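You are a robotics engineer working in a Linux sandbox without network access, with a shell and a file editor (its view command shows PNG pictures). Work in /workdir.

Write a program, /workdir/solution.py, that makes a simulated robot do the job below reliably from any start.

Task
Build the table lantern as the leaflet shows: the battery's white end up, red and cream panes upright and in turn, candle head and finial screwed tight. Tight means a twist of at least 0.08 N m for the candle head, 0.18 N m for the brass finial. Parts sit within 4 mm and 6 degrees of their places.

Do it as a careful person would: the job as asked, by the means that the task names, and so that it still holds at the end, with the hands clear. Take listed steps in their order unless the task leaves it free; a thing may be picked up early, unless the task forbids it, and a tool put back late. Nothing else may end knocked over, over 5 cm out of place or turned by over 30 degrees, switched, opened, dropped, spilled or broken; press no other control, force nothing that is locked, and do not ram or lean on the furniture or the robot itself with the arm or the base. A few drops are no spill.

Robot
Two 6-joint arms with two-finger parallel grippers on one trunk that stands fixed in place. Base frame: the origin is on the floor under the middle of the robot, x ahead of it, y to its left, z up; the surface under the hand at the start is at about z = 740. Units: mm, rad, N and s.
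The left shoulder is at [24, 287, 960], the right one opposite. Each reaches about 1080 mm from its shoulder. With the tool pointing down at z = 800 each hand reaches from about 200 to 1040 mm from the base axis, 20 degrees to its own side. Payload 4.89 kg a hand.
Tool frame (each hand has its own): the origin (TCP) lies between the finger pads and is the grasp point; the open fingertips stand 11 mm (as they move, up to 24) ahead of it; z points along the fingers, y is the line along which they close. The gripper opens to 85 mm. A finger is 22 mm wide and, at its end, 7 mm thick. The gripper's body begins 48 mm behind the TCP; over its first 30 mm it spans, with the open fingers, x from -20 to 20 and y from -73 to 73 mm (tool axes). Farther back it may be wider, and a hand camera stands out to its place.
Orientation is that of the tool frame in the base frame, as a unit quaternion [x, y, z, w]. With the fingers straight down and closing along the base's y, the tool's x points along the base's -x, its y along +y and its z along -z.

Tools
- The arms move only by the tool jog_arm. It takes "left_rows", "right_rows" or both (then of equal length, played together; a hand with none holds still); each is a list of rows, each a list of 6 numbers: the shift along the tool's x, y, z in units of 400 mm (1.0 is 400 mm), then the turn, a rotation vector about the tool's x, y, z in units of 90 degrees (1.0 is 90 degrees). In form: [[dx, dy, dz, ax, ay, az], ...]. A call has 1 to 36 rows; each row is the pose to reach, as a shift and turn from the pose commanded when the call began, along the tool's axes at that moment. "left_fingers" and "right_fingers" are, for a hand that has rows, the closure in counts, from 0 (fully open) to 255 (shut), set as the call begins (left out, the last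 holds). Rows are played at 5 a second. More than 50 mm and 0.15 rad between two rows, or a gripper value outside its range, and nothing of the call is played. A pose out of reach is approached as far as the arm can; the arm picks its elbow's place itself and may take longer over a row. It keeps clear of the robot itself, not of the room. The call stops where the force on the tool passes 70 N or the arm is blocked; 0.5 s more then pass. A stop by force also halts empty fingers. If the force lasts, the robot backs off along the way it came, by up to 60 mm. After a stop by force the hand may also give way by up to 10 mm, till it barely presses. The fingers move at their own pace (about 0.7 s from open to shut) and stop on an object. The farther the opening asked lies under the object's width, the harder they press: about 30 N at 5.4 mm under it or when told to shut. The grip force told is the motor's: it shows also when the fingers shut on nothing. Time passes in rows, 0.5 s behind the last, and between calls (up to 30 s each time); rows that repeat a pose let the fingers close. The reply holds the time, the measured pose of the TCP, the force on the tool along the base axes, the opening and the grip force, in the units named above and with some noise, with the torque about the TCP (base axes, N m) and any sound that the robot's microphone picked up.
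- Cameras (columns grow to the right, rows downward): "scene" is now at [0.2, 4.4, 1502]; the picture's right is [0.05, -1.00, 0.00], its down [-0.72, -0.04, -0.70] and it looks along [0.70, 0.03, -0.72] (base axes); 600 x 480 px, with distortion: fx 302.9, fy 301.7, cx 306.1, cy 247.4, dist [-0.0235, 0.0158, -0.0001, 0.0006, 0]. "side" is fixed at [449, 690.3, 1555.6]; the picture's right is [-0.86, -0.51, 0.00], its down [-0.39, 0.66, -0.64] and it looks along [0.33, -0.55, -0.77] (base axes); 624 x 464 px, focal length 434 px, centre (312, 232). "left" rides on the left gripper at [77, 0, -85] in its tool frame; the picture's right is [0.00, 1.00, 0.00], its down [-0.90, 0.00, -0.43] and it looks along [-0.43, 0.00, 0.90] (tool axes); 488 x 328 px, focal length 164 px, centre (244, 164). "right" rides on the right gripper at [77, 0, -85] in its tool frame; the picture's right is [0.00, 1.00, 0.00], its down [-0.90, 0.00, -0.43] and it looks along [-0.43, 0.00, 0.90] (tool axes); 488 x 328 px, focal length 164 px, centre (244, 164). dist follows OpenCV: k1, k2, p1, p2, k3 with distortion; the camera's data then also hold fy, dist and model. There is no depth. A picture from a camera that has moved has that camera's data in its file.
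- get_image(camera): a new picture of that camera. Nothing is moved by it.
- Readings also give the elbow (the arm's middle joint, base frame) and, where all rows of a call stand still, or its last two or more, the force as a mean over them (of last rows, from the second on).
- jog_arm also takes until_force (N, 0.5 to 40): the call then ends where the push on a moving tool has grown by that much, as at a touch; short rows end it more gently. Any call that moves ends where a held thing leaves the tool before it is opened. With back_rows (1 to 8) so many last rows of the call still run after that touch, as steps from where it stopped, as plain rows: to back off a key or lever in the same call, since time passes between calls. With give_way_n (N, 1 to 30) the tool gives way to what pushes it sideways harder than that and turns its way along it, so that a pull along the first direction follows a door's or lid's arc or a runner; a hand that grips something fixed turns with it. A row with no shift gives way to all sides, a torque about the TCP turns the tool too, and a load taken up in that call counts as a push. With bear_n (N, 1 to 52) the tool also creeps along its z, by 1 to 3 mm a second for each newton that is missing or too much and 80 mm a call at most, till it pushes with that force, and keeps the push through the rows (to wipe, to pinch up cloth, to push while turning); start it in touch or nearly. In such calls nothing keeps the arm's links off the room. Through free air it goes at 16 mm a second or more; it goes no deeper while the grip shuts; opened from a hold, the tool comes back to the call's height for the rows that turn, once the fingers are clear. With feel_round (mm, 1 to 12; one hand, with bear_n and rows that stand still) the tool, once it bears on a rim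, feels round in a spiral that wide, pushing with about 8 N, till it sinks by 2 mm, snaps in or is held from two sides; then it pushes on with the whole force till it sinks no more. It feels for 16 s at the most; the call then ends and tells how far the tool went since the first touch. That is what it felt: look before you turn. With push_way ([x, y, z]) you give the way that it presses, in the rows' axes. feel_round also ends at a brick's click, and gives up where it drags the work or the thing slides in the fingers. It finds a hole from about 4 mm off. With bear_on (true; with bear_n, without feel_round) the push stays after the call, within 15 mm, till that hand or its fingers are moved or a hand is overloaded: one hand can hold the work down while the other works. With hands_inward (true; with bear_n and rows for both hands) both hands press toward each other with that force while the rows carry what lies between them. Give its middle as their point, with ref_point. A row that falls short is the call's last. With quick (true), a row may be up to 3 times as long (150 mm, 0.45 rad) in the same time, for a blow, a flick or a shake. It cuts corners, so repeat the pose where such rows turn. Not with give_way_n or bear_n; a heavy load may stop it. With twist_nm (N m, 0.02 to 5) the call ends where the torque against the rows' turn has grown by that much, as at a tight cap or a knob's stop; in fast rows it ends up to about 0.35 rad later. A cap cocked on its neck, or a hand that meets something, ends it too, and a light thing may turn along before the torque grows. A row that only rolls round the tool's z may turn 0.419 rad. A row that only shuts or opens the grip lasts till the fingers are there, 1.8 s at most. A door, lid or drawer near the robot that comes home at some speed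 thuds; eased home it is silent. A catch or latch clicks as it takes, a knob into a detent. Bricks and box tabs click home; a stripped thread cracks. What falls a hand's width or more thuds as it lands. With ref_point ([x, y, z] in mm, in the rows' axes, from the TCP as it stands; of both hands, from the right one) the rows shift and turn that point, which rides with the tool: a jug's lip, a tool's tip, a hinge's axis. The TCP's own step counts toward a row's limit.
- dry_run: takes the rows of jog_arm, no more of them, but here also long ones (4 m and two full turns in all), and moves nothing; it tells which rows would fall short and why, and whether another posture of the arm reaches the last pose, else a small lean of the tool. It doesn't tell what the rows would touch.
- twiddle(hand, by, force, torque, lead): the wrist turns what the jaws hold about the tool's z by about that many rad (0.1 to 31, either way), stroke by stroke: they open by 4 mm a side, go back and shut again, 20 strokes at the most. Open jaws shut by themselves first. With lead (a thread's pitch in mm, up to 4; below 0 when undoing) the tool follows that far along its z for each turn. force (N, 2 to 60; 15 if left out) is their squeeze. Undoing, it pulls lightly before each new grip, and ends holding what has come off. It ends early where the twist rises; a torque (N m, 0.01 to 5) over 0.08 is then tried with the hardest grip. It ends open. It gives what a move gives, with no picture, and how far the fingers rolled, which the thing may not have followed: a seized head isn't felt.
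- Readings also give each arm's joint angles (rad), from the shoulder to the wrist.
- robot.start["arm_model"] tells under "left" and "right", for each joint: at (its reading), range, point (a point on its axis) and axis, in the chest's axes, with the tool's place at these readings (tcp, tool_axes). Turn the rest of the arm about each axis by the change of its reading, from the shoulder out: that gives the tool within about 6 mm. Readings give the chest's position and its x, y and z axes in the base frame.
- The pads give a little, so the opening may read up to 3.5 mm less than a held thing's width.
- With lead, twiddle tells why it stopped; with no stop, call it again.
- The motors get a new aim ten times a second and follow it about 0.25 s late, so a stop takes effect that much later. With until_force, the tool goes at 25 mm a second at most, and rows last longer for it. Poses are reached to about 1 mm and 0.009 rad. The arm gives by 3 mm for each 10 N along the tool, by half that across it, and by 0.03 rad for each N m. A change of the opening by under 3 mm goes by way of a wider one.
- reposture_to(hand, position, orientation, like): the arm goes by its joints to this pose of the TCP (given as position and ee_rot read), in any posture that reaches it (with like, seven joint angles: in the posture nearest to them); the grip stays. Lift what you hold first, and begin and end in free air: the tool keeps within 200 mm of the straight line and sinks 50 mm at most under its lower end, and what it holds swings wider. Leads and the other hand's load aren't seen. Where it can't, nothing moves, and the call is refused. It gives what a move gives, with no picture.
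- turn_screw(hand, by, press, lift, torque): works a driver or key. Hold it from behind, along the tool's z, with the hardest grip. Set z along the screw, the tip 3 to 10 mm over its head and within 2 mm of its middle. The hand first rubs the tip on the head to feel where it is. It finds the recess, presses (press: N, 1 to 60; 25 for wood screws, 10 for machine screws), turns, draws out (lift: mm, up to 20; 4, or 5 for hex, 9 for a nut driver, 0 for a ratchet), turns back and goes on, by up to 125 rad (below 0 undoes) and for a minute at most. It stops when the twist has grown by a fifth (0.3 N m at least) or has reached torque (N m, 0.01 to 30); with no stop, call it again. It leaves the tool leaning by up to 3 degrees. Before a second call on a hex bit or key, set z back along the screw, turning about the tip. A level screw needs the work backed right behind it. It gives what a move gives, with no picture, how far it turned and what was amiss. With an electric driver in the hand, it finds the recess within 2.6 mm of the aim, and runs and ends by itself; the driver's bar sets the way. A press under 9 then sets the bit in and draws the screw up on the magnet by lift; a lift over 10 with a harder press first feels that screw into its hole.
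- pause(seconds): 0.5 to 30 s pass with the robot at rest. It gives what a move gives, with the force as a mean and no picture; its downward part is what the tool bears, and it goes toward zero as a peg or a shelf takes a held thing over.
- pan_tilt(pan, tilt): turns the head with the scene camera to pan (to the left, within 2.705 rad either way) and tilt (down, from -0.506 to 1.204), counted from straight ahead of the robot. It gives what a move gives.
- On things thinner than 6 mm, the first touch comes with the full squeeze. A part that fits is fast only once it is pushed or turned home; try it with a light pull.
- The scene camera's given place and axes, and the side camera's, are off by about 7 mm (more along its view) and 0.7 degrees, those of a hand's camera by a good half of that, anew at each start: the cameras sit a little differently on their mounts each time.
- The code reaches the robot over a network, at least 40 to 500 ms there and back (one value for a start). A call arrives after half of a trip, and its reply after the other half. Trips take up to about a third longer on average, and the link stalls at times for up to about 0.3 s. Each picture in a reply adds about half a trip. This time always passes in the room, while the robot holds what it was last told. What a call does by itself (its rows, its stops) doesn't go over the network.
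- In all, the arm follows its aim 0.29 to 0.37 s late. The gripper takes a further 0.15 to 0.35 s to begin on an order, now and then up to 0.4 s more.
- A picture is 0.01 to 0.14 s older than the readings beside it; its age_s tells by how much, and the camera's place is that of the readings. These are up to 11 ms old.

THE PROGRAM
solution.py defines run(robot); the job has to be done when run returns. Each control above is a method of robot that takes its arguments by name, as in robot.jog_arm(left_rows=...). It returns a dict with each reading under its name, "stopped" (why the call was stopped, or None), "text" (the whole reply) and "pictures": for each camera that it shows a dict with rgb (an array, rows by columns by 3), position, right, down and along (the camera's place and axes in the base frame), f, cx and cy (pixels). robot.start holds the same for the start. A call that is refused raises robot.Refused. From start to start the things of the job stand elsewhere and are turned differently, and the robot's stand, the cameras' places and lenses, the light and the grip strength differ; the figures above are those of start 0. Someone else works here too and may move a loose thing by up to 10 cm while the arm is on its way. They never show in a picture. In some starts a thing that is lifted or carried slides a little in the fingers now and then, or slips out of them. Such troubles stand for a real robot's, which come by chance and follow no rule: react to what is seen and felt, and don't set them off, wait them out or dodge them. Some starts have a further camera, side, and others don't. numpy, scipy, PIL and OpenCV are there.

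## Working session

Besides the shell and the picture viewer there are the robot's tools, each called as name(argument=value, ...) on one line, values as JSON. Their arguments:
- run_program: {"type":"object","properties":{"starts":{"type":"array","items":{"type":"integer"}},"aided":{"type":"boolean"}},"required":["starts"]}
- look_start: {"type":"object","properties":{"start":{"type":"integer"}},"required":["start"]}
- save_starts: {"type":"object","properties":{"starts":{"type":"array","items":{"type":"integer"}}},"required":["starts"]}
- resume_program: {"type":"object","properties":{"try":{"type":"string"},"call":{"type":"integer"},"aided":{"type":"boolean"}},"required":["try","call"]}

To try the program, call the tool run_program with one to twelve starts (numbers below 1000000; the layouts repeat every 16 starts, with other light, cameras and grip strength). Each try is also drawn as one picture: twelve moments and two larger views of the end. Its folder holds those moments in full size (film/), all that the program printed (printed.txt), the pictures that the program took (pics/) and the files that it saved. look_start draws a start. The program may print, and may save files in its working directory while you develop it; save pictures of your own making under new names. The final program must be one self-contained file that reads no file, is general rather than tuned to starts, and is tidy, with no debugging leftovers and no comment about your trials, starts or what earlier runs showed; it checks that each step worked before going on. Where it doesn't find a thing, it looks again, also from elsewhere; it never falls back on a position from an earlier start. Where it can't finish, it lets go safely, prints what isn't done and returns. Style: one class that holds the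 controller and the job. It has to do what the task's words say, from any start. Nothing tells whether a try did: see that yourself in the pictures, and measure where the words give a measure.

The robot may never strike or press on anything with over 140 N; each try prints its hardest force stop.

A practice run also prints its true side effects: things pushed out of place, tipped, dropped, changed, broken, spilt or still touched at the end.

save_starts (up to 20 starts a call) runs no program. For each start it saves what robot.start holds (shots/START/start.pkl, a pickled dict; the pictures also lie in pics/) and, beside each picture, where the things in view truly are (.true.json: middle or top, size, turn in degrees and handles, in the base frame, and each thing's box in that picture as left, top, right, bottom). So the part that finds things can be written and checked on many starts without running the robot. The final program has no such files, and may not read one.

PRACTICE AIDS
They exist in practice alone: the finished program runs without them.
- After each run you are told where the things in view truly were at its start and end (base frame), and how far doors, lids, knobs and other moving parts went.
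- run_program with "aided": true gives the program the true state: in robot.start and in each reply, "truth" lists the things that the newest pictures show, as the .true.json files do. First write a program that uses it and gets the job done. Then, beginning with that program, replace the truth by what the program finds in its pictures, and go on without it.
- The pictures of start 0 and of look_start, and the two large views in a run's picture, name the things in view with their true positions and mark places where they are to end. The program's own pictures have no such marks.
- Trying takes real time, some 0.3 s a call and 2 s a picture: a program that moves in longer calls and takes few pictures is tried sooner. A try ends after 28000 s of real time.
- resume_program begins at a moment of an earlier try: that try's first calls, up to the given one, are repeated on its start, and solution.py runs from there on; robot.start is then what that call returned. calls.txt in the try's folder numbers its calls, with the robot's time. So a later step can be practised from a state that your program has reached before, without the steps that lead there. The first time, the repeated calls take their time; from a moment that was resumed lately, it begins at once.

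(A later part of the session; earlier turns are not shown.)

run_program(starts=[75,76,77,78,79,80,81,82,83,84,85,86], aided=true)

```text
start 75: the program ran to its end; ended at 2569 s after 979 calls; force stops 0; side effects: none; picture: runs/032_start75/film.png
truly, at the start (base frame, mm): lantern base middle [871.0, 56.0, 772.0], turned -168.0 degrees; lantern post middle [891.0, 420.0, 817.0], turned 166.0 degrees; red lantern pane middle [931.0, -141.0, 808.0], turned -3.0 degrees; lantern post middle [873.0, 352.0, 817.0], turned 166.0 degrees; cream lantern pane middle [926.0, -246.0, 808.0], turned -3.0 degrees; lantern post middle [856.0, 284.0, 817.0], turned 166.0 degrees; red lantern pane middle [929.0, -176.0, 808.0], turned -3.0 degrees; lantern post middle [943.0, 406.0, 817.0], turned 166.0 degrees; cream lantern pane middle [924.0, -281.0, 808.0], turned -3.0 degrees; lantern post middle [926.0, 339.0, 817.0], turned 166.0 degrees; red lantern pane middle [927.0, -211.0, 808.0], turned -3.0 degrees; lantern post middle [908.0, 271.0, 817.0], turned 166.0 degrees; cream lantern pane middle [922.0, -316.0, 808.0], turned -3.0 degrees; blue battery middle [731.0, 525.0, 764.0], turned 29.0 degrees; frosted chimney middle [694.0, -100.0, 790.0], turned 36.0 degrees; lantern crown middle [724.0, 297.0, 779.0], turned -89.0 degrees
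truly, at the end (base frame, mm): lantern base middle [700.0, 39.0, 772.0], turned -152.0 degrees; lantern post middle [641.0, 76.0, 821.0], turned 147.0 degrees; red lantern pane middle [733.0, 92.0, 828.0], turned -31.0 degrees; lantern post middle [702.0, 109.0, 821.0], turned 88.0 degrees; cream lantern pane middle [671.0, 94.0, 829.0], turned 28.0 degrees; lantern post middle [762.0, 72.0, 821.0], turned 27.0 degrees; red lantern pane middle [638.0, 41.0, 828.0], turned 89.0 degrees; lantern post middle [759.0, 2.0, 821.0], turned -33.0 degrees; cream lantern pane middle [667.0, -14.0, 829.0], turned 147.0 degrees; lantern post middle [1062.0, 405.0, 749.0], turned -53.0 degrees; red lantern pane middle [729.0, -16.0, 828.0], turned 29.0 degrees; lantern post middle [638.0, 6.0, 821.0], turned -152.0 degrees; cream lantern pane middle [762.0, 36.0, 829.0], turned 87.0 degrees; frosted chimney middle [700.0, 38.0, 816.0], turned 49.0 degrees; lantern crown middle [700.0, 39.0, 921.0], turned -154.0 degrees; lantern roof middle [700.0, 39.0, 923.0], turned -35.0 degrees
the post was dropped on purpose; looking again
no hand can take the post to its place; looking again
GAVE UP post 4 no hand can take the post as it lies
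the pane was dropped on purpose; looking again
the pane was dropped on purpose; looking again
the pane was dropped on purpose; looking again
the pane is not seen in its place; looking again
the crown was dropped on purpose; looking again
The lantern is built.
DONE 979 cpu 563

start 76: the program ran to its end; ended at 3028 s after 1030 calls; force stops 0; side effects: lantern pane on the floor; picture: runs/032_start76/film.png
truly, at the start (base frame, mm): lantern base middle [774.0, 234.0, 772.0], turned 3.0 degrees; lantern post middle [769.0, 618.0, 817.0], turned -179.0 degrees; red lantern pane middle [779.0, 32.0, 808.0], turned 17.0 degrees; lantern post middle [769.0, 548.0, 817.0], turned -179.0 degrees; cream lantern pane middle [809.0, -68.0, 808.0], turned 17.0 degrees; lantern post middle [770.0, 478.0, 817.0], turned -179.0 degrees; red lantern pane middle [789.0, -1.0, 808.0], turned 17.0 degrees; lantern post middle [823.0, 619.0, 817.0], turned -179.0 degrees; cream lantern pane middle [820.0, -102.0, 808.0], turned 17.0 degrees; lantern post middle [823.0, 549.0, 817.0], turned -179.0 degrees; red lantern pane middle [799.0, -35.0, 808.0], turned 17.0 degrees; lantern post middle [824.0, 479.0, 817.0], turned -179.0 degrees; cream lantern pane middle [830.0, -135.0, 808.0], turned 17.0 degrees; blue battery middle [832.0, 378.0, 764.0], turned -76.0 degrees; frosted chimney middle [621.0, 163.0, 790.0], turned -70.0 degrees; lantern crown middle [598.0, 465.0, 779.0], turned -88.0 degrees
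truly, at the end (base frame, mm): lantern base middle [624.0, 21.0, 772.0], turned -22.0 degrees; lantern post middle [615.0, 89.0, 821.0], turned 98.0 degrees; red lantern pane middle [685.0, 29.0, 828.0], turned 98.0 degrees; lantern post middle [679.0, 64.0, 821.0], turned 37.0 degrees; cream lantern pane middle [545.0, 596.0, 2.0], turned -161.0 degrees; lantern post middle [689.0, -6.0, 821.0], turned -22.0 degrees; red lantern pane middle [586.0, 70.0, 829.0], turned 37.0 degrees; lantern post middle [633.0, -49.0, 821.0], turned -82.0 degrees; cream lantern pane middle [562.0, 12.0, 828.0], turned 97.0 degrees; lantern post middle [568.0, -22.0, 821.0], turned -143.0 degrees; red lantern pane middle [600.0, -38.0, 828.0], turned -22.0 degrees; lantern post middle [559.0, 48.0, 821.0], turned 157.0 degrees; cream lantern pane middle [662.0, -29.0, 828.0], turned 38.0 degrees; blue battery middle [624.0, 20.0, 797.0], turned -174.0 degrees; frosted chimney middle [624.0, 21.0, 816.0], turned -77.0 degrees; lantern crown middle [623.0, 21.0, 921.0], turned -141.0 degrees
the candle head was dropped on purpose; looking again
GAVE UP candle head the candle head was not found
the pane was dropped on purpose; looking again
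the pane was dropped on purpose; looking again
the pane was dropped on purpose; looking again
the pane was missed; looking again
GAVE UP pane 3 the pane was not found
the finial was dropped on purpose; looking again
The lantern is built.
DONE 1030 cpu 642

start 77: the program ran to its end; ended at 2297 s after 814 calls; force stops 0; side effects: lantern crown on the floor; picture: runs/032_start77/film.png
truly, at the start (base frame, mm): lantern base middle [790.0, 136.0, 772.0], turned 158.0 degrees; lantern post middle [834.0, 437.0, 817.0], turned -178.0 degrees; red lantern pane middle [888.0, -42.0, 808.0], turned -16.0 degrees; lantern post middle [837.0, 367.0, 817.0], turned -178.0 degrees; cream lantern pane middle [859.0, -143.0, 808.0], turned -16.0 degrees; lantern post middle [840.0, 297.0, 817.0], turned -178.0 degrees; red lantern pane middle [878.0, -76.0, 808.0], turned -16.0 degrees; lantern post middle [888.0, 440.0, 817.0], turned -178.0 degrees; cream lantern pane middle [850.0, -177.0, 808.0], turned -16.0 degrees; lantern post middle [891.0, 370.0, 817.0], turned -178.0 degrees; red lantern pane middle [869.0, -110.0, 808.0], turned -16.0 degrees; lantern post middle [894.0, 300.0, 817.0], turned -178.0 degrees; cream lantern pane middle [840.0, -211.0, 808.0], turned -16.0 degrees; blue battery middle [968.0, 458.0, 764.0], turned -47.0 degrees; frosted chimney middle [626.0, 87.0, 790.0], turned 2.0 degrees; lantern crown middle [677.0, 403.0, 779.0], turned -79.0 degrees
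truly, at the end (base frame, mm): lantern base middle [695.0, 20.0, 772.0], turned 154.0 degrees; lantern post middle [690.0, 90.0, 821.0], turned 94.0 degrees; red lantern pane middle [757.0, 25.0, 828.0], turned 94.0 degrees; lantern post middle [753.0, 59.0, 821.0], turned 34.0 degrees; cream lantern pane middle [722.0, 76.0, 828.0], turned 155.0 degrees; lantern post middle [758.0, -11.0, 821.0], turned -26.0 degrees; red lantern pane middle [930.0, -137.0, 757.0], turned 168.0 degrees; lantern post middle [700.0, -51.0, 821.0], turned -86.0 degrees; cream lantern pane middle [847.0, -184.0, 808.0], turned -16.0 degrees; lantern post middle [637.0, -20.0, 821.0], turned -146.0 degrees; red lantern pane middle [667.0, -37.0, 828.0], turned 154.0 degrees; lantern post middle [632.0, 50.0, 821.0], turned 154.0 degrees; cream lantern pane middle [840.0, -209.0, 808.0], turned -16.0 degrees; blue battery middle [696.0, 20.0, 797.0], turned -43.0 degrees; frosted chimney middle [695.0, 20.0, 816.0], turned -10.0 degrees; lantern crown middle [-196.0, 495.0, 39.0], turned -70.0 degrees
the battery was dropped on purpose; looking again
the pane was dropped on purpose; looking again
GAVE UP pane 1 no hand can take the pane as it lies
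the pane was dropped on purpose; looking again
the fingers met something at the pane; looking again
the pane was dropped on purpose; looking again
the left arm does not follow; looking again
GAVE UP pane 4 the pane was not found
the fingers met something at the pane; looking again
the fingers met something at the pane; looking again
the fingers met something at the pane; looking again
the fingers met something at the pane; looking again
the fingers met something at the pane; looking again
the fingers met something at the pane; looking again
the fingers met something at the pane; looking again
GAVE UP pane 5 the pane could not be handled
the crown was dropped on purpose; looking again
Not finished: the crown was not found. Not set in: 3 x pane, 1 x crown, 1 x roof, 1 x finial.
DONE 814 cpu 482

start 78: the program ran to its end; ended at 4049 s after 1481 calls; force stops 0; side effects: none; picture: runs/032_start78/film.png
truly, at the start (base frame, mm): lantern base middle [840.0, 105.0, 772.0], turned 176.0 degrees; lantern post middle [887.0, 417.0, 817.0], turned -177.0 degrees; red lantern pane middle [936.0, -96.0, 808.0], turned -12.0 degrees; lantern post middle [890.0, 348.0, 817.0], turned -177.0 degrees; cream lantern pane middle [915.0, -198.0, 808.0], turned -12.0 degrees; lantern post middle [894.0, 278.0, 817.0], turned -177.0 degrees; red lantern pane middle [929.0, -130.0, 808.0], turned -12.0 degrees; lantern post middle [941.0, 420.0, 817.0], turned -177.0 degrees; cream lantern pane middle [907.0, -232.0, 808.0], turned -12.0 degrees; lantern post middle [944.0, 350.0, 817.0], turned -177.0 degrees; red lantern pane middle [922.0, -164.0, 808.0], turned -12.0 degrees; lantern post middle [948.0, 280.0, 817.0], turned -177.0 degrees; cream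 lantern pane middle [900.0, -267.0, 808.0], turned -12.0 degrees; blue battery middle [677.0, 555.0, 764.0], turned 98.0 degrees; frosted chimney middle [632.0, 155.0, 790.0], turned -96.0 degrees; lantern crown middle [728.0, 363.0, 779.0], turned 179.0 degrees
truly, at the end (base frame, mm): lantern base middle [752.0, 80.0, 772.0], turned 154.0 degrees; lantern post middle [747.0, 150.0, 821.0], turned 94.0 degrees; red lantern pane middle [815.0, 85.0, 828.0], turned 94.0 degrees; lantern post middle [810.0, 119.0, 821.0], turned 35.0 degrees; cream lantern pane middle [913.0, -200.0, 808.0], turned -12.0 degrees; lantern post middle [816.0, 50.0, 821.0], turned -26.0 degrees; red lantern pane middle [803.0, 241.0, 742.0], turned 159.0 degrees; lantern post middle [757.0, 10.0, 821.0], turned -86.0 degrees; cream lantern pane middle [689.0, 76.0, 828.0], turned 92.0 degrees; lantern post middle [771.0, 138.0, 837.0], turned -159.0 degrees; red lantern pane middle [725.0, 24.0, 828.0], turned -26.0 degrees; lantern post middle [689.0, 111.0, 821.0], turned 154.0 degrees; cream lantern pane middle [665.0, -106.0, 770.0], turned -59.0 degrees; blue battery middle [752.0, 79.0, 797.0], turned 55.0 degrees; frosted chimney middle [752.0, 80.0, 816.0], turned -90.0 degrees; lantern crown middle [705.0, 375.0, 779.0], turned -160.0 degrees
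the post was dropped on purpose; looking again
the post was missed; looking again
the post was missed; looking again
the post was missed; looking again
the post was missed; looking again
the post was missed; looking again
the post is not where it was; looking again
GAVE UP post 4 the post could not be handled
the pane was dropped on purpose; looking again
GAVE UP pane 1 no hand can take the pane as it lies
GAVE UP pane 3 the pane was not found
the pane was dropped on purpose; looking again
the pane slipped out of the fingers; looking again
GAVE UP pane 5 the pane was not found
the crown slipped out of the fingers; looking again
the crown does not go into its place; looking again
the crown does not go into its place; looking again
the crown does not go into its place; looking again
the crown does not go into its place; looking again
the crown does not go into its place; looking again
the crown does not go into its place; looking again
Not finished: the crown could not be handled. Not set in: 1 x post, 3 x pane, 1 x crown, 1 x roof, 1 x finial.
DONE 1481 cpu 848

start 79: the program ran to its end; ended at 4989 s after 1516 calls; force stops 0; side effects: none; picture: runs/032_start79/film.png
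truly, at the start (base frame, mm): lantern base middle [771.0, 184.0, 772.0], turned -177.0 degrees; lantern post middle [815.0, 508.0, 817.0], turned -175.0 degrees; red lantern pane middle [794.0, 58.0, 808.0], turned 4.0 degrees; lantern post middle [821.0, 438.0, 817.0], turned -175.0 degrees; cream lantern pane middle [801.0, -47.0, 808.0], turned 4.0 degrees; lantern post middle [826.0, 369.0, 817.0], turned -175.0 degrees; red lantern pane middle [796.0, 23.0, 808.0], turned 4.0 degrees; lantern post middle [869.0, 512.0, 817.0], turned -175.0 degrees; cream lantern pane middle [804.0, -82.0, 808.0], turned 4.0 degrees; lantern post middle [875.0, 443.0, 817.0], turned -175.0 degrees; red lantern pane middle [799.0, -12.0, 808.0], turned 4.0 degrees; lantern post middle [880.0, 373.0, 817.0], turned -175.0 degrees; cream lantern pane middle [806.0, -117.0, 808.0], turned 4.0 degrees; blue battery middle [634.0, 534.0, 764.0], turned -97.0 degrees; frosted chimney middle [618.0, 67.0, 790.0], turned -68.0 degrees; lantern crown middle [665.0, 382.0, 779.0], turned -174.0 degrees
truly, at the end (base frame, mm): lantern base middle [644.0, 90.0, 772.0], turned 151.0 degrees; lantern post middle [643.0, 160.0, 821.0], turned 91.0 degrees; red lantern pane middle [707.0, 90.0, 828.0], turned -90.0 degrees; lantern post middle [705.0, 126.0, 821.0], turned 30.0 degrees; cream lantern pane middle [675.0, 144.0, 828.0], turned -30.0 degrees; lantern post middle [705.0, 55.0, 821.0], turned -29.0 degrees; red lantern pane middle [613.0, 144.0, 828.0], turned 31.0 degrees; lantern post middle [645.0, 19.0, 821.0], turned -89.0 degrees; cream lantern pane middle [740.0, 267.0, 742.0], turned -84.0 degrees; lantern post middle [584.0, 54.0, 821.0], turned -150.0 degrees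; red lantern pane middle [614.0, 34.0, 828.0], turned -29.0 degrees; lantern post middle [583.0, 124.0, 821.0], turned 151.0 degrees; cream lantern pane middle [676.0, 35.0, 828.0], turned 30.0 degrees; blue battery middle [644.0, 90.0, 797.0], turned -156.0 degrees; frosted chimney middle [645.0, 90.0, 816.0], turned -49.0 degrees; lantern crown middle [644.0, 89.0, 921.0], turned 150.0 degrees
the chimney has moved; looking again
the chimney was dropped on purpose; looking again
the pane was dropped on purpose; looking again
the pane was dropped on purpose; looking again
the pane was dropped on purpose; looking again
GAVE UP pane 4 the pane was not found
the finial was dropped on purpose; looking again
no hand can take the finial to its place; looking again
no hand can take the finial to its place; looking again
no hand can take the finial to its place; looking again
no hand can take the finial to its place; looking again
no hand can take the finial to its place; looking again
no hand can take the finial to its place; looking again
Not finished: the finial could not be handled. Not set in: 1 x pane, 1 x finial.
DONE 1516 cpu 3454

start 80: the program ran to its end; ended at 2283 s after 844 calls; force stops 0; side effects: none; picture: runs/032_start80/film.png
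truly, at the start (base frame, mm): lantern base middle [824.0, 188.0, 772.0], turned 15.0 degrees; lantern post middle [831.0, 492.0, 817.0], turned 179.0 degrees; red lantern pane middle [857.0, 36.0, 808.0], turned -2.0 degrees; lantern post middle [829.0, 422.0, 817.0], turned 179.0 degrees; cream lantern pane middle [853.0, -69.0, 808.0], turned -2.0 degrees; lantern post middle [828.0, 352.0, 817.0], turned 179.0 degrees; red lantern pane middle [856.0, 1.0, 808.0], turned -2.0 degrees; lantern post middle [885.0, 490.0, 817.0], turned 179.0 degrees; cream lantern pane middle [852.0, -104.0, 808.0], turned -2.0 degrees; lantern post middle [883.0, 420.0, 817.0], turned 179.0 degrees; red lantern pane middle [855.0, -34.0, 808.0], turned -2.0 degrees; lantern post middle [882.0, 350.0, 817.0], turned 179.0 degrees; cream lantern pane middle [851.0, -139.0, 808.0], turned -2.0 degrees; blue battery middle [986.0, 447.0, 764.0], turned -65.0 degrees; frosted chimney middle [614.0, 111.0, 790.0], turned 4.0 degrees; lantern crown middle [652.0, 407.0, 779.0], turned -94.0 degrees
truly, at the end (base frame, mm): lantern base middle [658.0, -24.0, 772.0], turned -32.0 degrees; lantern post middle [660.0, 45.0, 821.0], turned 89.0 degrees; red lantern pane middle [720.0, -26.0, 828.0], turned 88.0 degrees; lantern post middle [720.0, 10.0, 821.0], turned 29.0 degrees; cream lantern pane middle [690.0, 29.0, 828.0], turned -31.0 degrees; lantern post middle [717.0, -61.0, 821.0], turned -32.0 degrees; red lantern pane middle [629.0, 30.0, 829.0], turned 29.0 degrees; lantern post middle [656.0, -94.0, 821.0], turned -93.0 degrees; cream lantern pane middle [621.0, -22.0, 827.0], turned 89.0 degrees; lantern post middle [597.0, -58.0, 821.0], turned -152.0 degrees; red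 lantern pane middle [938.0, -37.0, 787.0], turned 178.0 degrees; lantern post middle [599.0, 12.0, 821.0], turned 148.0 degrees; cream lantern pane middle [851.0, -139.0, 808.0], turned -2.0 degrees; blue battery middle [893.0, 391.0, 779.0], turned -106.0 degrees; frosted chimney middle [658.0, -24.0, 816.0], turned 2.0 degrees; lantern crown middle [660.0, -24.0, 921.0], turned -153.0 degrees
the battery was dropped on purpose; looking again
GAVE UP battery no hand can take the battery as it lies
the pane was dropped on purpose; looking again
the pane was dropped on purpose; looking again
GAVE UP pane 2 the pane was not found
the pane was dropped on purpose; looking again
the pane is not seen in its place; looking again
the left arm does not follow; looking again
the left arm does not follow; looking again
the left arm does not follow; looking again
the left arm does not follow; looking again
the left arm does not follow; looking again
GAVE UP pane 4 the pane could not be handled
the left arm does not follow; looking again
the left arm does not follow; looking again
the left arm does not follow; looking again
the left arm does not follow; looking again
the left arm does not follow; looking again
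the left arm does not follow; looking again
the left arm does not follow; looking again
GAVE UP pane 5 the pane could not be handled
the left arm does not follow; looking again
the crown slipped out of the fingers; looking again
The lantern is built.
DONE 844 cpu 404

start 81: the program ran to its end; ended at 5174 s after 1652 calls; force stops 0; side effects: none; picture: runs/032_start81/film.png
truly, at the start (base frame, mm): lantern base middle [664.0, 50.0, 772.0], turned 105.0 degrees; lantern post middle [796.0, 359.0, 817.0], turned 172.0 degrees; red lantern pane middle [800.0, -130.0, 808.0], turned 10.0 degrees; lantern post middle [786.0, 290.0, 817.0], turned 172.0 degrees; cream lantern pane middle [818.0, -233.0, 808.0], turned 10.0 degrees; lantern post middle [775.0, 220.0, 817.0], turned 172.0 degrees; red lantern pane middle [806.0, -164.0, 808.0], turned 10.0 degrees; lantern post middle [849.0, 351.0, 817.0], turned 172.0 degrees; cream lantern pane middle [824.0, -267.0, 808.0], turned 10.0 degrees; lantern post middle [839.0, 282.0, 817.0], turned 172.0 degrees; red lantern pane middle [812.0, -199.0, 808.0], turned 10.0 degrees; lantern post middle [829.0, 212.0, 817.0], turned 172.0 degrees; cream lantern pane middle [830.0, -302.0, 808.0], turned 10.0 degrees; blue battery middle [749.0, 432.0, 764.0], turned 3.0 degrees; frosted chimney middle [598.0, -125.0, 790.0], turned 60.0 degrees; lantern crown middle [603.0, 286.0, 779.0], turned -177.0 degrees
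truly, at the end (base frame, mm): lantern base middle [670.0, 49.0, 772.0], turned 95.0 degrees; lantern post middle [663.0, 119.0, 821.0], turned 95.0 degrees; red lantern pane middle [732.0, 54.0, 828.0], turned -85.0 degrees; lantern post middle [727.0, 90.0, 821.0], turned 34.0 degrees; cream lantern pane middle [697.0, 106.0, 828.0], turned -25.0 degrees; lantern post middle [734.0, 20.0, 821.0], turned -24.0 degrees; red lantern pane middle [634.0, 101.0, 828.0], turned 35.0 degrees; lantern post middle [677.0, -21.0, 821.0], turned -85.0 degrees; cream lantern pane middle [608.0, 43.0, 828.0], turned 95.0 degrees; lantern post middle [613.0, 9.0, 821.0], turned -145.0 degrees; red lantern pane middle [645.0, -8.0, 828.0], turned -25.0 degrees; lantern post middle [607.0, 79.0, 821.0], turned 155.0 degrees; cream lantern pane middle [707.0, -2.0, 828.0], turned 35.0 degrees; blue battery middle [670.0, 49.0, 797.0], turned 173.0 degrees; frosted chimney middle [671.0, 50.0, 816.0], turned 66.0 degrees; lantern crown middle [671.0, 49.0, 921.0], turned 155.0 degrees
the post was dropped on purpose; looking again
the pane was dropped on purpose; looking again
the pane was dropped on purpose; looking again
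the pane was dropped on purpose; looking again
the finial was dropped on purpose; looking again
no hand can take the finial to its place; looking again
no hand can take the finial to its place; looking again
no hand can take the finial to its place; looking again
no hand can take the finial to its place; looking again
no hand can take the finial to its place; looking again
no hand can take the finial to its place; looking again
Not finished: the finial could not be handled. Not set in: 1 x finial.
DONE 1652 cpu 3955

start 82: the program ran to its end; ended at 2689 s after 1020 calls; force stops 0; side effects: none; picture: runs/032_start82/film.png
truly, at the start (base frame, mm): lantern base middle [836.0, 143.0, 772.0], turned -92.0 degrees; lantern post middle [870.0, 507.0, 817.0], turned 179.0 degrees; red lantern pane middle [924.0, -12.0, 808.0], turned -3.0 degrees; lantern post middle [869.0, 437.0, 817.0], turned 179.0 degrees; cream lantern pane middle [918.0, -117.0, 808.0], turned -3.0 degrees; lantern post middle [868.0, 367.0, 817.0], turned 179.0 degrees; red lantern pane middle [922.0, -47.0, 808.0], turned -3.0 degrees; lantern post middle [924.0, 506.0, 817.0], turned 179.0 degrees; cream lantern pane middle [917.0, -152.0, 808.0], turned -3.0 degrees; lantern post middle [923.0, 436.0, 817.0], turned 179.0 degrees; red lantern pane middle [920.0, -82.0, 808.0], turned -3.0 degrees; lantern post middle [922.0, 366.0, 817.0], turned 179.0 degrees; cream lantern pane middle [915.0, -186.0, 808.0], turned -3.0 degrees; blue battery middle [596.0, 182.0, 764.0], turned 72.0 degrees; frosted chimney middle [699.0, 228.0, 790.0], turned -69.0 degrees; lantern crown middle [706.0, 383.0, 779.0], turned -99.0 degrees
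truly, at the end (base frame, mm): lantern base middle [686.0, 46.0, 772.0], turned -95.0 degrees; lantern post middle [693.0, 116.0, 821.0], turned 84.0 degrees; red lantern pane middle [748.0, 39.0, 828.0], turned 84.0 degrees; lantern post middle [750.0, 76.0, 821.0], turned 25.0 degrees; cream lantern pane middle [858.0, 28.0, 742.0], turned -14.0 degrees; lantern post middle [743.0, 5.0, 821.0], turned -36.0 degrees; red lantern pane middle [659.0, 103.0, 828.0], turned 25.0 degrees; lantern post middle [825.0, 501.0, 774.0], turned -115.0 degrees; cream lantern pane middle [1003.0, -117.0, 758.0], turned -93.0 degrees; lantern post middle [622.0, 17.0, 821.0], turned -155.0 degrees; red lantern pane middle [649.0, -5.0, 828.0], turned -37.0 degrees; lantern post middle [629.0, 87.0, 821.0], turned 146.0 degrees; cream lantern pane middle [712.0, -11.0, 828.0], turned 24.0 degrees; blue battery middle [686.0, 46.0, 797.0], turned 49.0 degrees; frosted chimney middle [686.0, 47.0, 816.0], turned -90.0 degrees; lantern crown middle [707.0, 380.0, 779.0], turned -99.0 degrees
the post has moved; looking again
the post has moved; looking again
the post was dropped on purpose; looking again
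GAVE UP post 5 the post was not found
the pane was dropped on purpose; looking again
the pane was dropped on purpose; looking again
GAVE UP pane 3 the pane was not found
the pane was dropped on purpose; looking again
GAVE UP pane 4 no hand can take the pane as it lies
the crown was dropped on purpose; looking again
Not finished: the crown was not found. Not set in: 1 x post, 2 x pane, 1 x crown, 1 x roof, 1 x finial.
DONE 1020 cpu 648

start 83: the program ran to its end; ended at 2354 s after 873 calls; force stops 0; side effects: lantern chimney broken; picture: runs/032_start83/film.png
truly, at the start (base frame, mm): lantern base middle [776.0, 104.0, 772.0], turned 90.0 degrees; lantern post middle [791.0, 394.0, 817.0], turned 178.0 degrees; red lantern pane middle [774.0, -61.0, 808.0], turned 1.0 degrees; lantern post middle [788.0, 324.0, 817.0], turned 178.0 degrees; cream lantern pane middle [776.0, -166.0, 808.0], turned 1.0 degrees; lantern post middle [785.0, 254.0, 817.0], turned 178.0 degrees; red lantern pane middle [774.0, -96.0, 808.0], turned 1.0 degrees; lantern post middle [845.0, 392.0, 817.0], turned 178.0 degrees; cream lantern pane middle [776.0, -201.0, 808.0], turned 1.0 degrees; lantern post middle [842.0, 322.0, 817.0], turned 178.0 degrees; red lantern pane middle [775.0, -131.0, 808.0], turned 1.0 degrees; lantern post middle [839.0, 252.0, 817.0], turned 178.0 degrees; cream lantern pane middle [777.0, -236.0, 808.0], turned 1.0 degrees; blue battery middle [845.0, 522.0, 764.0], turned 139.0 degrees; frosted chimney middle [607.0, 1.0, 790.0], turned 162.0 degrees; lantern crown middle [644.0, 329.0, 779.0], turned -98.0 degrees
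truly, at the end (base frame, mm): lantern base middle [678.0, 46.0, 772.0], turned 95.0 degrees; lantern post middle [672.0, 117.0, 821.0], turned 95.0 degrees; red lantern pane middle [740.0, 52.0, 828.0], turned -83.0 degrees; lantern post middle [735.0, 86.0, 821.0], turned 36.0 degrees; cream lantern pane middle [704.0, 103.0, 828.0], turned -26.0 degrees; lantern post middle [743.0, 14.0, 821.0], turned -25.0 degrees; red lantern pane middle [641.0, 97.0, 828.0], turned 35.0 degrees; lantern post middle [682.0, -28.0, 821.0], turned -85.0 degrees; cream lantern pane middle [614.0, 41.0, 828.0], turned 94.0 degrees; lantern post middle [618.0, 2.0, 822.0], turned -145.0 degrees; red lantern pane middle [650.0, -15.0, 828.0], turned -24.0 degrees; lantern post middle [613.0, 76.0, 821.0], turned 155.0 degrees; cream lantern pane middle [715.0, -7.0, 828.0], turned 34.0 degrees; blue battery middle [677.0, 46.0, 797.0], turned 98.0 degrees; frosted chimney middle [8906.0, -8375.0, -60000.0], turned 54.0 degrees; lantern crown middle [674.0, 75.0, 926.0], turned -142.0 degrees
the chimney slipped out of the fingers; looking again
GAVE UP chimney the chimney was not found
the post was dropped on purpose; looking again
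the pane was dropped on purpose; looking again
the pane was dropped on purpose; looking again
the pane was dropped on purpose; looking again
the crown was dropped on purpose; looking again
Not finished: the crown was not found. Not set in: 1 x chimney, 1 x crown, 1 x roof, 1 x finial.
DONE 873 cpu 449

start 84: the program ran to its end; ended at 2959 s after 1228 calls; force stops 0; side effects: none; picture: runs/032_start84/film.png
truly, at the start (base frame, mm): lantern base middle [807.0, 262.0, 772.0], turned -90.0 degrees; lantern post middle [798.0, 574.0, 817.0], turned -175.0 degrees; red lantern pane middle [869.0, 67.0, 808.0], turned -5.0 degrees; lantern post middle [805.0, 505.0, 817.0], turned -175.0 degrees; cream lantern pane middle [859.0, -37.0, 808.0], turned -5.0 degrees; lantern post middle [811.0, 435.0, 817.0], turned -175.0 degrees; red lantern pane middle [866.0, 32.0, 808.0], turned -5.0 degrees; lantern post middle [852.0, 579.0, 817.0], turned -175.0 degrees; cream lantern pane middle [856.0, -72.0, 808.0], turned -5.0 degrees; lantern post middle [858.0, 510.0, 817.0], turned -175.0 degrees; red lantern pane middle [862.0, -2.0, 808.0], turned -5.0 degrees; lantern post middle [865.0, 440.0, 817.0], turned -175.0 degrees; cream lantern pane middle [852.0, -107.0, 808.0], turned -5.0 degrees; blue battery middle [913.0, 692.0, 764.0], turned 148.0 degrees; frosted chimney middle [591.0, 203.0, 790.0], turned 166.0 degrees; lantern crown middle [651.0, 502.0, 779.0], turned -96.0 degrees
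truly, at the end (base frame, mm): lantern base middle [654.0, 75.0, 772.0], turned -87.0 degrees; lantern post middle [651.0, 146.0, 821.0], turned 92.0 degrees; red lantern pane middle [716.0, 79.0, 828.0], turned -88.0 degrees; lantern post middle [714.0, 113.0, 821.0], turned 32.0 degrees; cream lantern pane middle [683.0, 130.0, 828.0], turned -28.0 degrees; lantern post middle [716.0, 44.0, 821.0], turned -29.0 degrees; red lantern pane middle [614.0, 126.0, 847.0], turned 32.0 degrees; lantern post middle [657.0, 5.0, 821.0], turned -87.0 degrees; cream lantern pane middle [587.0, 71.0, 828.0], turned 92.0 degrees; lantern post middle [605.0, 167.0, 774.0], turned 31.0 degrees; red lantern pane middle [720.0, -72.0, 742.0], turned -106.0 degrees; lantern post middle [588.0, 106.0, 821.0], turned 153.0 degrees; cream lantern pane middle [721.0, 18.0, 801.0], turned 26.0 degrees; blue battery middle [655.0, 75.0, 797.0], turned 107.0 degrees; frosted chimney middle [655.0, 74.0, 816.0], turned 154.0 degrees; lantern crown middle [782.0, 290.0, 779.0], turned -120.0 degrees
the post slipped out of the fingers; looking again
the post slid in the fingers and was set back; looking again
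the post was dropped on purpose; looking again
GAVE UP post 4 no hand can take the post as it lies
the pane was dropped on purpose; looking again
the pane was dropped on purpose; looking again
GAVE UP pane 2 no hand can take the pane as it lies
the pane was dropped on purpose; looking again
GAVE UP pane 5 the pane was not found
the crown does not go into its place; looking again
the crown does not go into its place; looking again
the crown does not go into its place; looking again
the crown slipped out of the fingers; looking again
the crown does not go into its place; looking again
the crown does not go into its place; looking again
the crown slipped out of the fingers; looking again
Not finished: the crown could not be handled. Not set in: 1 x post, 2 x pane, 1 x crown, 1 x roof, 1 x finial.
DONE 1228 cpu 624

start 85: the program ran to its end; ended at 2123 s after 792 calls; force stops 0; side effects: lantern crown on the floor; picture: runs/032_start85/film.png
truly, at the start (base frame, mm): lantern base middle [782.0, 278.0, 772.0], turned -91.0 degrees; lantern post middle [847.0, 612.0, 817.0], turned -176.0 degrees; red lantern pane middle [855.0, 52.0, 808.0], turned 3.0 degrees; lantern post middle [852.0, 542.0, 817.0], turned -176.0 degrees; cream lantern pane middle [860.0, -53.0, 808.0], turned 3.0 degrees; lantern post middle [856.0, 473.0, 817.0], turned -176.0 degrees; red lantern pane middle [857.0, 17.0, 808.0], turned 3.0 degrees; lantern post middle [901.0, 616.0, 817.0], turned -176.0 degrees; cream lantern pane middle [862.0, -88.0, 808.0], turned 3.0 degrees; lantern post middle [906.0, 546.0, 817.0], turned -176.0 degrees; red lantern pane middle [859.0, -18.0, 808.0], turned 3.0 degrees; lantern post middle [910.0, 476.0, 817.0], turned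 -176.0 degrees; cream lantern pane middle [864.0, -123.0, 808.0], turned 3.0 degrees; blue battery middle [577.0, 452.0, 764.0], turned 58.0 degrees; frosted chimney middle [586.0, 341.0, 790.0], turned 43.0 degrees; lantern crown middle [701.0, 504.0, 779.0], turned -86.0 degrees
truly, at the end (base frame, mm): lantern base middle [645.0, 111.0, 772.0], turned -82.0 degrees; lantern post middle [633.0, 182.0, 821.0], turned 98.0 degrees; red lantern pane middle [707.0, 120.0, 828.0], turned -81.0 degrees; lantern post middle [699.0, 155.0, 821.0], turned 39.0 degrees; cream lantern pane middle [668.0, 169.0, 828.0], turned -22.0 degrees; lantern post middle [711.0, 84.0, 821.0], turned -22.0 degrees; red lantern pane middle [605.0, 162.0, 828.0], turned 39.0 degrees; lantern post middle [655.0, 42.0, 821.0], turned -81.0 degrees; cream lantern pane middle [602.0, 105.0, 827.0], turned 97.0 degrees; lantern post middle [585.0, 69.0, 822.0], turned -141.0 degrees; red lantern pane middle [621.0, 53.0, 828.0], turned -21.0 degrees; lantern post middle [577.0, 137.0, 821.0], turned 158.0 degrees; cream lantern pane middle [689.0, 57.0, 828.0], turned 50.0 degrees; blue battery middle [645.0, 111.0, 797.0], turned 26.0 degrees; frosted chimney middle [644.0, 112.0, 816.0], turned 35.0 degrees; lantern crown middle [-127.0, -520.0, 39.0], turned -83.0 degrees
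the candle head has moved; looking again
the chimney was dropped on purpose; looking again
the pane was dropped on purpose; looking again
the pane was dropped on purpose; looking again
GAVE UP pane 4 no hand can take the pane as it lies
the pane was dropped on purpose; looking again
the crown was dropped on purpose; looking again
Not finished: the crown was not found. Not set in: 1 x pane, 1 x crown, 1 x roof, 1 x finial.
DONE 792 cpu 383

start 86: the program ran to its end; ended at 2372 s after 876 calls; force stops 0; side effects: none; picture: runs/032_start86/film.png
truly, at the start (base frame, mm): lantern base middle [829.0, 259.0, 772.0], turned -102.0 degrees; lantern post middle [818.0, 562.0, 817.0], turned 175.0 degrees; red lantern pane middle [828.0, 103.0, 808.0], turned 21.0 degrees; lantern post middle [813.0, 493.0, 817.0], turned 175.0 degrees; cream lantern pane middle [866.0, 5.0, 808.0], turned 21.0 degrees; lantern post middle [807.0, 423.0, 817.0], turned 175.0 degrees; red lantern pane middle [841.0, 71.0, 808.0], turned 21.0 degrees; lantern post middle [872.0, 558.0, 817.0], turned 175.0 degrees; cream lantern pane middle [878.0, -27.0, 808.0], turned 21.0 degrees; lantern post middle [867.0, 488.0, 817.0], turned 175.0 degrees; red lantern pane middle [853.0, 38.0, 808.0], turned 21.0 degrees; lantern post middle [861.0, 419.0, 817.0], turned 175.0 degrees; cream lantern pane middle [891.0, -60.0, 808.0], turned 21.0 degrees; blue battery middle [865.0, 646.0, 764.0], turned 111.0 degrees; frosted chimney middle [653.0, 135.0, 790.0], turned -112.0 degrees; lantern crown middle [627.0, 489.0, 779.0], turned -89.0 degrees
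truly, at the end (base frame, mm): lantern base middle [675.0, -4.0, 772.0], turned -153.0 degrees; lantern post middle [679.0, 66.0, 821.0], turned 87.0 degrees; red lantern pane middle [738.0, -8.0, 828.0], turned -94.0 degrees; lantern post middle [738.0, 28.0, 821.0], turned 28.0 degrees; cream lantern pane middle [710.0, 48.0, 828.0], turned -33.0 degrees; lantern post middle [734.0, -42.0, 821.0], turned -33.0 degrees; red lantern pane middle [648.0, 52.0, 828.0], turned 28.0 degrees; lantern post middle [674.0, -72.0, 821.0], turned -93.0 degrees; cream lantern pane middle [875.0, -52.0, 808.0], turned 30.0 degrees; lantern post middle [613.0, -33.0, 821.0], turned -153.0 degrees; red lantern pane middle [642.0, -53.0, 828.0], turned -34.0 degrees; lantern post middle [617.0, 34.0, 821.0], turned 146.0 degrees; cream lantern pane middle [888.0, -75.0, 808.0], turned 30.0 degrees; blue battery middle [676.0, -3.0, 797.0], turned 154.0 degrees; frosted chimney middle [675.0, -4.0, 816.0], turned -120.0 degrees; lantern crown middle [676.0, -3.0, 921.0], turned -155.0 degrees
the post slipped out of the fingers; looking again
the post was dropped on purpose; looking again
the pane was dropped on purpose; looking again
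the pane was dropped on purpose; looking again
GAVE UP pane 4 the pane was not found
the fingers met something at the pane; looking again
the fingers met something at the pane; looking again
the fingers met something at the pane; looking again
the fingers met something at the pane; looking again
the fingers met something at the pane; looking again
the fingers met something at the pane; looking again
the fingers met something at the pane; looking again
GAVE UP pane 5 the pane could not be handled
the crown was dropped on purpose; looking again
the finial slipped out of the fingers; looking again
The lantern is built.
DONE 876 cpu 484
```

```bash
cd /workdir; for r in runs/032* runs/030* runs/025* runs/026*; do grep -n -B3 "slipped out" $r/log.txt | grep "left the tool\|slipped" | grep -v "Error\|raise" | cut -c1-260 | sed "s|^|${r:5} |"; done | head -70
```

```text
032_start78 599-[851]     < jog_arm heard: thud | stopped in row 1 (right hand): the held thing left the tool; the commanded pose is now the measured one
032_start78 600:the pane slipped out of the fingers; looking again
032_start78 635-[931]     < jog_arm stopped in row 9 (left hand): the held thing left the tool; the commanded pose is now the measured one
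032_start78 636:the crown slipped out of the fingers; looking again
032_start80 582-[712]     < jog_arm stopped in row 8 (left hand): the held thing left the tool; the commanded pose is now the measured one
032_start80 583:the crown slipped out of the fingers; looking again
032_start83 151-[204]     < jog_arm stopped in row 10 (left hand): the held thing left the tool; the commanded pose is now the measured one
032_start83 152:the chimney slipped out of the fingers; looking again
032_start84 232-[295]     < jog_arm heard: thud | stopped in row 8 (left hand): the held thing left the tool; the commanded pose is now the measured one
032_start84 233:the post slipped out of the fingers; looking again
032_start84 862-[1032]     < jog_arm stopped in row 8 (left hand): the held thing left the tool; the commanded pose is now the measured one
032_start84 863:the crown slipped out of the fingers; looking again
032_start84 1053-[1225]     < jog_arm stopped in row 9 (left hand): the held thing left the tool; the commanded pose is now the measured one
032_start84 1054:the crown slipped out of the fingers; looking again
032_start86 167:the post slipped out of the fingers; looking again
032_start86 692-[806]     < jog_arm heard: thud | stopped in row 20 (left hand): the held thing left the tool; the commanded pose is now the measured one
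032_start86 693:the finial slipped out of the fingers; looking again
030_start69 424-[513]     < jog_arm heard: thud | stopped in row 20 (right hand): the held thing left the tool; the commanded pose is now the measured one
030_start69 425:the pane slipped out of the fingers; looking again
030_start70 97-[142]     < jog_arm heard: thud | stopped in row 13 (left hand): the held thing left the tool; the commanded pose is now the measured one
030_start70 98:the battery slipped out of the fingers; looking again
030_start70 223-[309]     < jog_arm heard: thud | stopped in row 7 (left hand): the held thing left the tool; the commanded pose is now the measured one
030_start70 224:the post slipped out of the fingers; looking again
030_start70 341-[501]     < jog_arm heard: thud | stopped in row 9 (left hand): the held thing left the tool; the commanded pose is now the measured one
030_start70 342:the post slipped out of the fingers; looking again
030_start71 135-[180]     < jog_arm stopped in row 9 (left hand): the held thing left the tool; the commanded pose is now the measured one
030_start71 136:the battery slipped out of the fingers; looking again
030_start71 533-[673]     < jog_arm stopped in row 10 (left hand): the held thing left the tool; the commanded pose is now the measured one
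030_start71 534:the crown slipped out of the fingers; looking again
025_start28 102-[142]     < jog_arm heard: thud | stopped in row 17 (left hand): the held thing left the tool; the commanded pose is now the measured one
025_start28 103:the battery slipped out of the fingers; looking again
025_start36 120-[192]     < jog_arm stopped in row 10 (right hand): the held thing left the tool; the commanded pose is now the measured one
025_start36 121:the chimney slipped out of the fingers; looking again
025_start37 245-[289]     < jog_arm heard: thud | stopped in row 11 (left hand): the held thing left the tool; the commanded pose is now the measured one
025_start37 246:the post slipped out of the fingers; looking again
025_start37 276-[344]     < jog_arm heard: thud | stopped in row 19 (left hand): the held thing left the tool; the commanded pose is now the measured one
025_start37 277:the post slipped out of the fingers; looking again
025_start37 469-[592]     < jog_arm stopped in row 7 (right hand): the held thing left the tool; the commanded pose is now the measured one
025_start37 470:the pane slipped out of the fingers; looking again
025_start38 94-[142]     < jog_arm heard: thud | stopped in row 11 (left hand): the held thing left the tool; the commanded pose is now the measured one
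025_start38 95:the battery slipped out of the fingers; looking again
025_start38 151-[201]     < jog_arm stopped in row 8 (left hand): the held thing left the tool; the commanded pose is now the measured one
025_start38 152:the battery slipped out of the fingers; looking again
026_start45 731:the pane slipped out of the fingers; looking again
026_start47 605:the finial slipped out of the fingers; looking again
```

```bash
cd /workdir; grep -n "SHORT\|does not follow" runs/032_start80/log.txt | head -8 | cut -c1-250; n=$(grep -n "does not follow" runs/032_start80/log.txt | head -1 | cut -d: -f1); sed -n "$((n-22)),$((n+6))p" runs/032_start80/log.txt | cut -c1-250; echo; n=$(grep -n "does not follow" runs/032_start77/log.txt | head -1 | cut -d: -f1); sed -n "$((n-8)),$((n+3))p" runs/032_start77/log.txt | cut -c1-250
```

```text
66:[78]   SHORT (495.5,378.7,1120.0 y-7.6 l179.9) (498.8,380.6,1113.6 y-7.6 l179.7) [-0.22, -0.168, 0.0, 1.796, 1.625, 1.569, -0.354]
72:[91]   SHORT (659.4,-24.7,855.6 y22.7 l180.0) (660.8,-23.3,850.3 y22.7 l179.8) [0.396, 0.682, 0.0, 1.415, 2.101, 1.573, 0.0]
81:[103]   SHORT (435.9,-526.8,1120.0 y2.6 l180.0) (435.1,-528.5,1126.9 y2.7 l179.6) [-0.628, -0.295, 0.0, 1.859, 1.56, 1.574, -0.675]
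226:[251]   SHORT (725.7,218.9,1049.8 y33.8 l179.8) (729.5,220.5,1053.4 y34.3 l179.7) [0.094, 0.478, 0.0, 1.199, 1.677, 1.566, 0.693]
357:[424]   SHORT (449.5,499.6,1120.0 y-0.2 l177.8) (447.5,495.6,1116.9 y-0.1 l177.2) [-0.557, -0.316, 0.0, 1.911, 1.632, 1.543, -0.559]
382:[450]   SHORT (457.9,-458.5,1120.0 y4.1 l177.9) (457.8,-460.6,1115.2 y3.9 l177.9) [-0.459, -0.295, 0.0, 1.897, 1.63, 1.545, -0.527]
411:[499]   SHORT (833.9,-85.3,1012.0 y-101.4 l180.0) (832.1,-82.5,1016.5 y-101.3 l179.7) [0.253, 0.941, 0.0, 0.508, 1.447, 1.576, 2.023]
529:[680]   SHORT (516.1,216.7,1120.0 y-105.0 l136.4) (559.3,62.2,1117.5 y-155.5 l115.4) [0.731, 0.279, 0.0, 1.859, 2.824, 2.55, -2.374]
[645]   in hand 0.0 1.11 [0.94] pinch [-0.98  0.34  0.38] foot [-0.93  2.9   0.49] [-0.12  0.06 -1.41]
[645] DOWN pane 6 True [  0.35  -0.27 128.07] [ -0.79   0.3  126.32]
[650]     < jog_arm stopped in row 8 (left hand): touch
[651]   track base (658.8,-24.7,740.0 y-31.4 l0.0) s0.91 n93 [ 0.11 -0.13]
[651]   in hand 0.0 1.09 [0.94] pinch [-0.99  0.29  0.37] foot [-0.94  3.    0.49] [-0.14  0.07 -1.49]
[651] DOWN pane 7 True [  1.87   2.32 128.72] [  1.61   2.91 125.43]
[658]     < jog_arm stopped in row 9 (left hand): touch
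[659]   track base (658.7,-24.6,740.0 y-31.7 l0.0) s0.90 n73 [-0.08  0.19]
[659]   in hand 0.0 1.02 [0.88] pinch [-1.02  0.27  0.45] foot [-0.97  2.9   0.58] [-0.17  0.07 -1.44]
[659] DOWN pane 8 True [ -1.48  -2.74 127.97] [ -0.99  -3.18 125.1 ]
[663]     < jog_arm stopped in row 9 (left hand): touch
[664]   track base (659.3,-24.7,740.0 y-31.5 l0.0) s0.85 n88 [ 0.59 -0.17]
[664]   in hand 0.0 1.1 [0.94] pinch [-1.01  0.29  0.41] foot [-0.95  3.12  0.55] [-0.18  0.08 -1.55]
[664] DOWN pane 9 True [ -1.26   2.29 129.33] [ -2.68   3.07 126.27]
[674]   track base (656.3,-23.8,740.0 y-31.2 l0.0) s0.81 n369 [-2.93  0.96]
[674]   in hand 0.0 1.06 [0.96] pinch [-0.88  0.21  0.44] foot [-0.82  2.88  0.58] [-0.19  0.08 -1.46]
[674] DOWN pane 10 False [  1.07  -2.85 128.46] [ 0.18 -6.23 42.43]
[677]   track base (657.8,-25.0,740.0 y-31.6 l0.0) s0.74 n513 [ 1.42 -1.2 ]
[677] SEATED pane (595.0,-23.5,766.1 y88.3 l0.2) s0.27 n68 [ 0.25 -0.31  0.14]
the pane is not seen in its place; looking again
[677] MARK mishap 677 t 1762.3
[680]   SHORT (516.1,216.7,1120.0 y-105.0 l136.4) (559.3,62.2,1117.5 y-155.5 l115.4) [0.731, 0.279, 0.0, 1.859, 2.824, 2.55, -2.374]
the left arm does not follow; looking again
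[680] MARK mishap 680 t 1770.5
[681]   SHORT (476.2,369.4,1120.0 y-55.7 l156.9) (559.4,61.8,1120.7 y-155.5 l115.6) [0.731, 0.274, 0.0, 1.854, 2.813, 2.55, -2.372]
the left arm does not follow; looking again
[681] MARK mishap 681 t 1772.3
[682]   SHORT (476.2,369.2,1120.7 y-55.7 l157.0) (559.4,61.8,1120.6 y-155.5 l115.6) [0.731, 0.274, 0.0, 1.854, 2.813, 2.55, -2.372]
the left arm does not follow; looking again

[572]   loose pane (716.5,84.5,742.0 y-134.7 l90.0) s0.50 n270 0.29 False 0.66
[572]   loose pane (794.9,174.3,742.1 y-157.7 l89.9) s0.00 n364 0.01 True 0.1
[572] FOUND pane (700.0,147.9,742.0 y-165.4 l90.0) [684.95 208.56 742.  ] 1.22 False
[572] plan pane 1 2 ('left', '(0.0,-19.1,106.8 y-90.0 l105.0)', '(674.3,251.6,761.1 y-76.0 l165.0)', 34)
[575]   track pane (700.4,147.5,742.0 y-165.3 l90.0) s0.82 n112 [ 0.41 -0.36]
[577]   track pane (700.0,148.4,742.0 y-165.3 l90.0) s0.89 n124 [-0.46  0.83]
[580]   gripped 60.4 21.5 [-0.8, 0.4, -0.6]
[584]   SHORT (726.4,104.4,1046.0 y54.7 l111.1) (707.2,154.0,1045.2 y9.0 l140.8) [0.134, 1.134, 0.0, 0.033, 0.501, 1.391, 0.232]
the left arm does not follow; looking again
[584] MARK mishap 584 t 1648.7
[587]   track base (694.9,19.1,740.0 y-25.5 l0.0) s0.97 n33 [ 0.19 -0.41]
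[587]   in hand 1.5 1.1 [0.96] pinch [-1.16 -0.04  0.29] foot [-1.16 -0.    0.27] [ 0.02 -0.01 -0.03]
```

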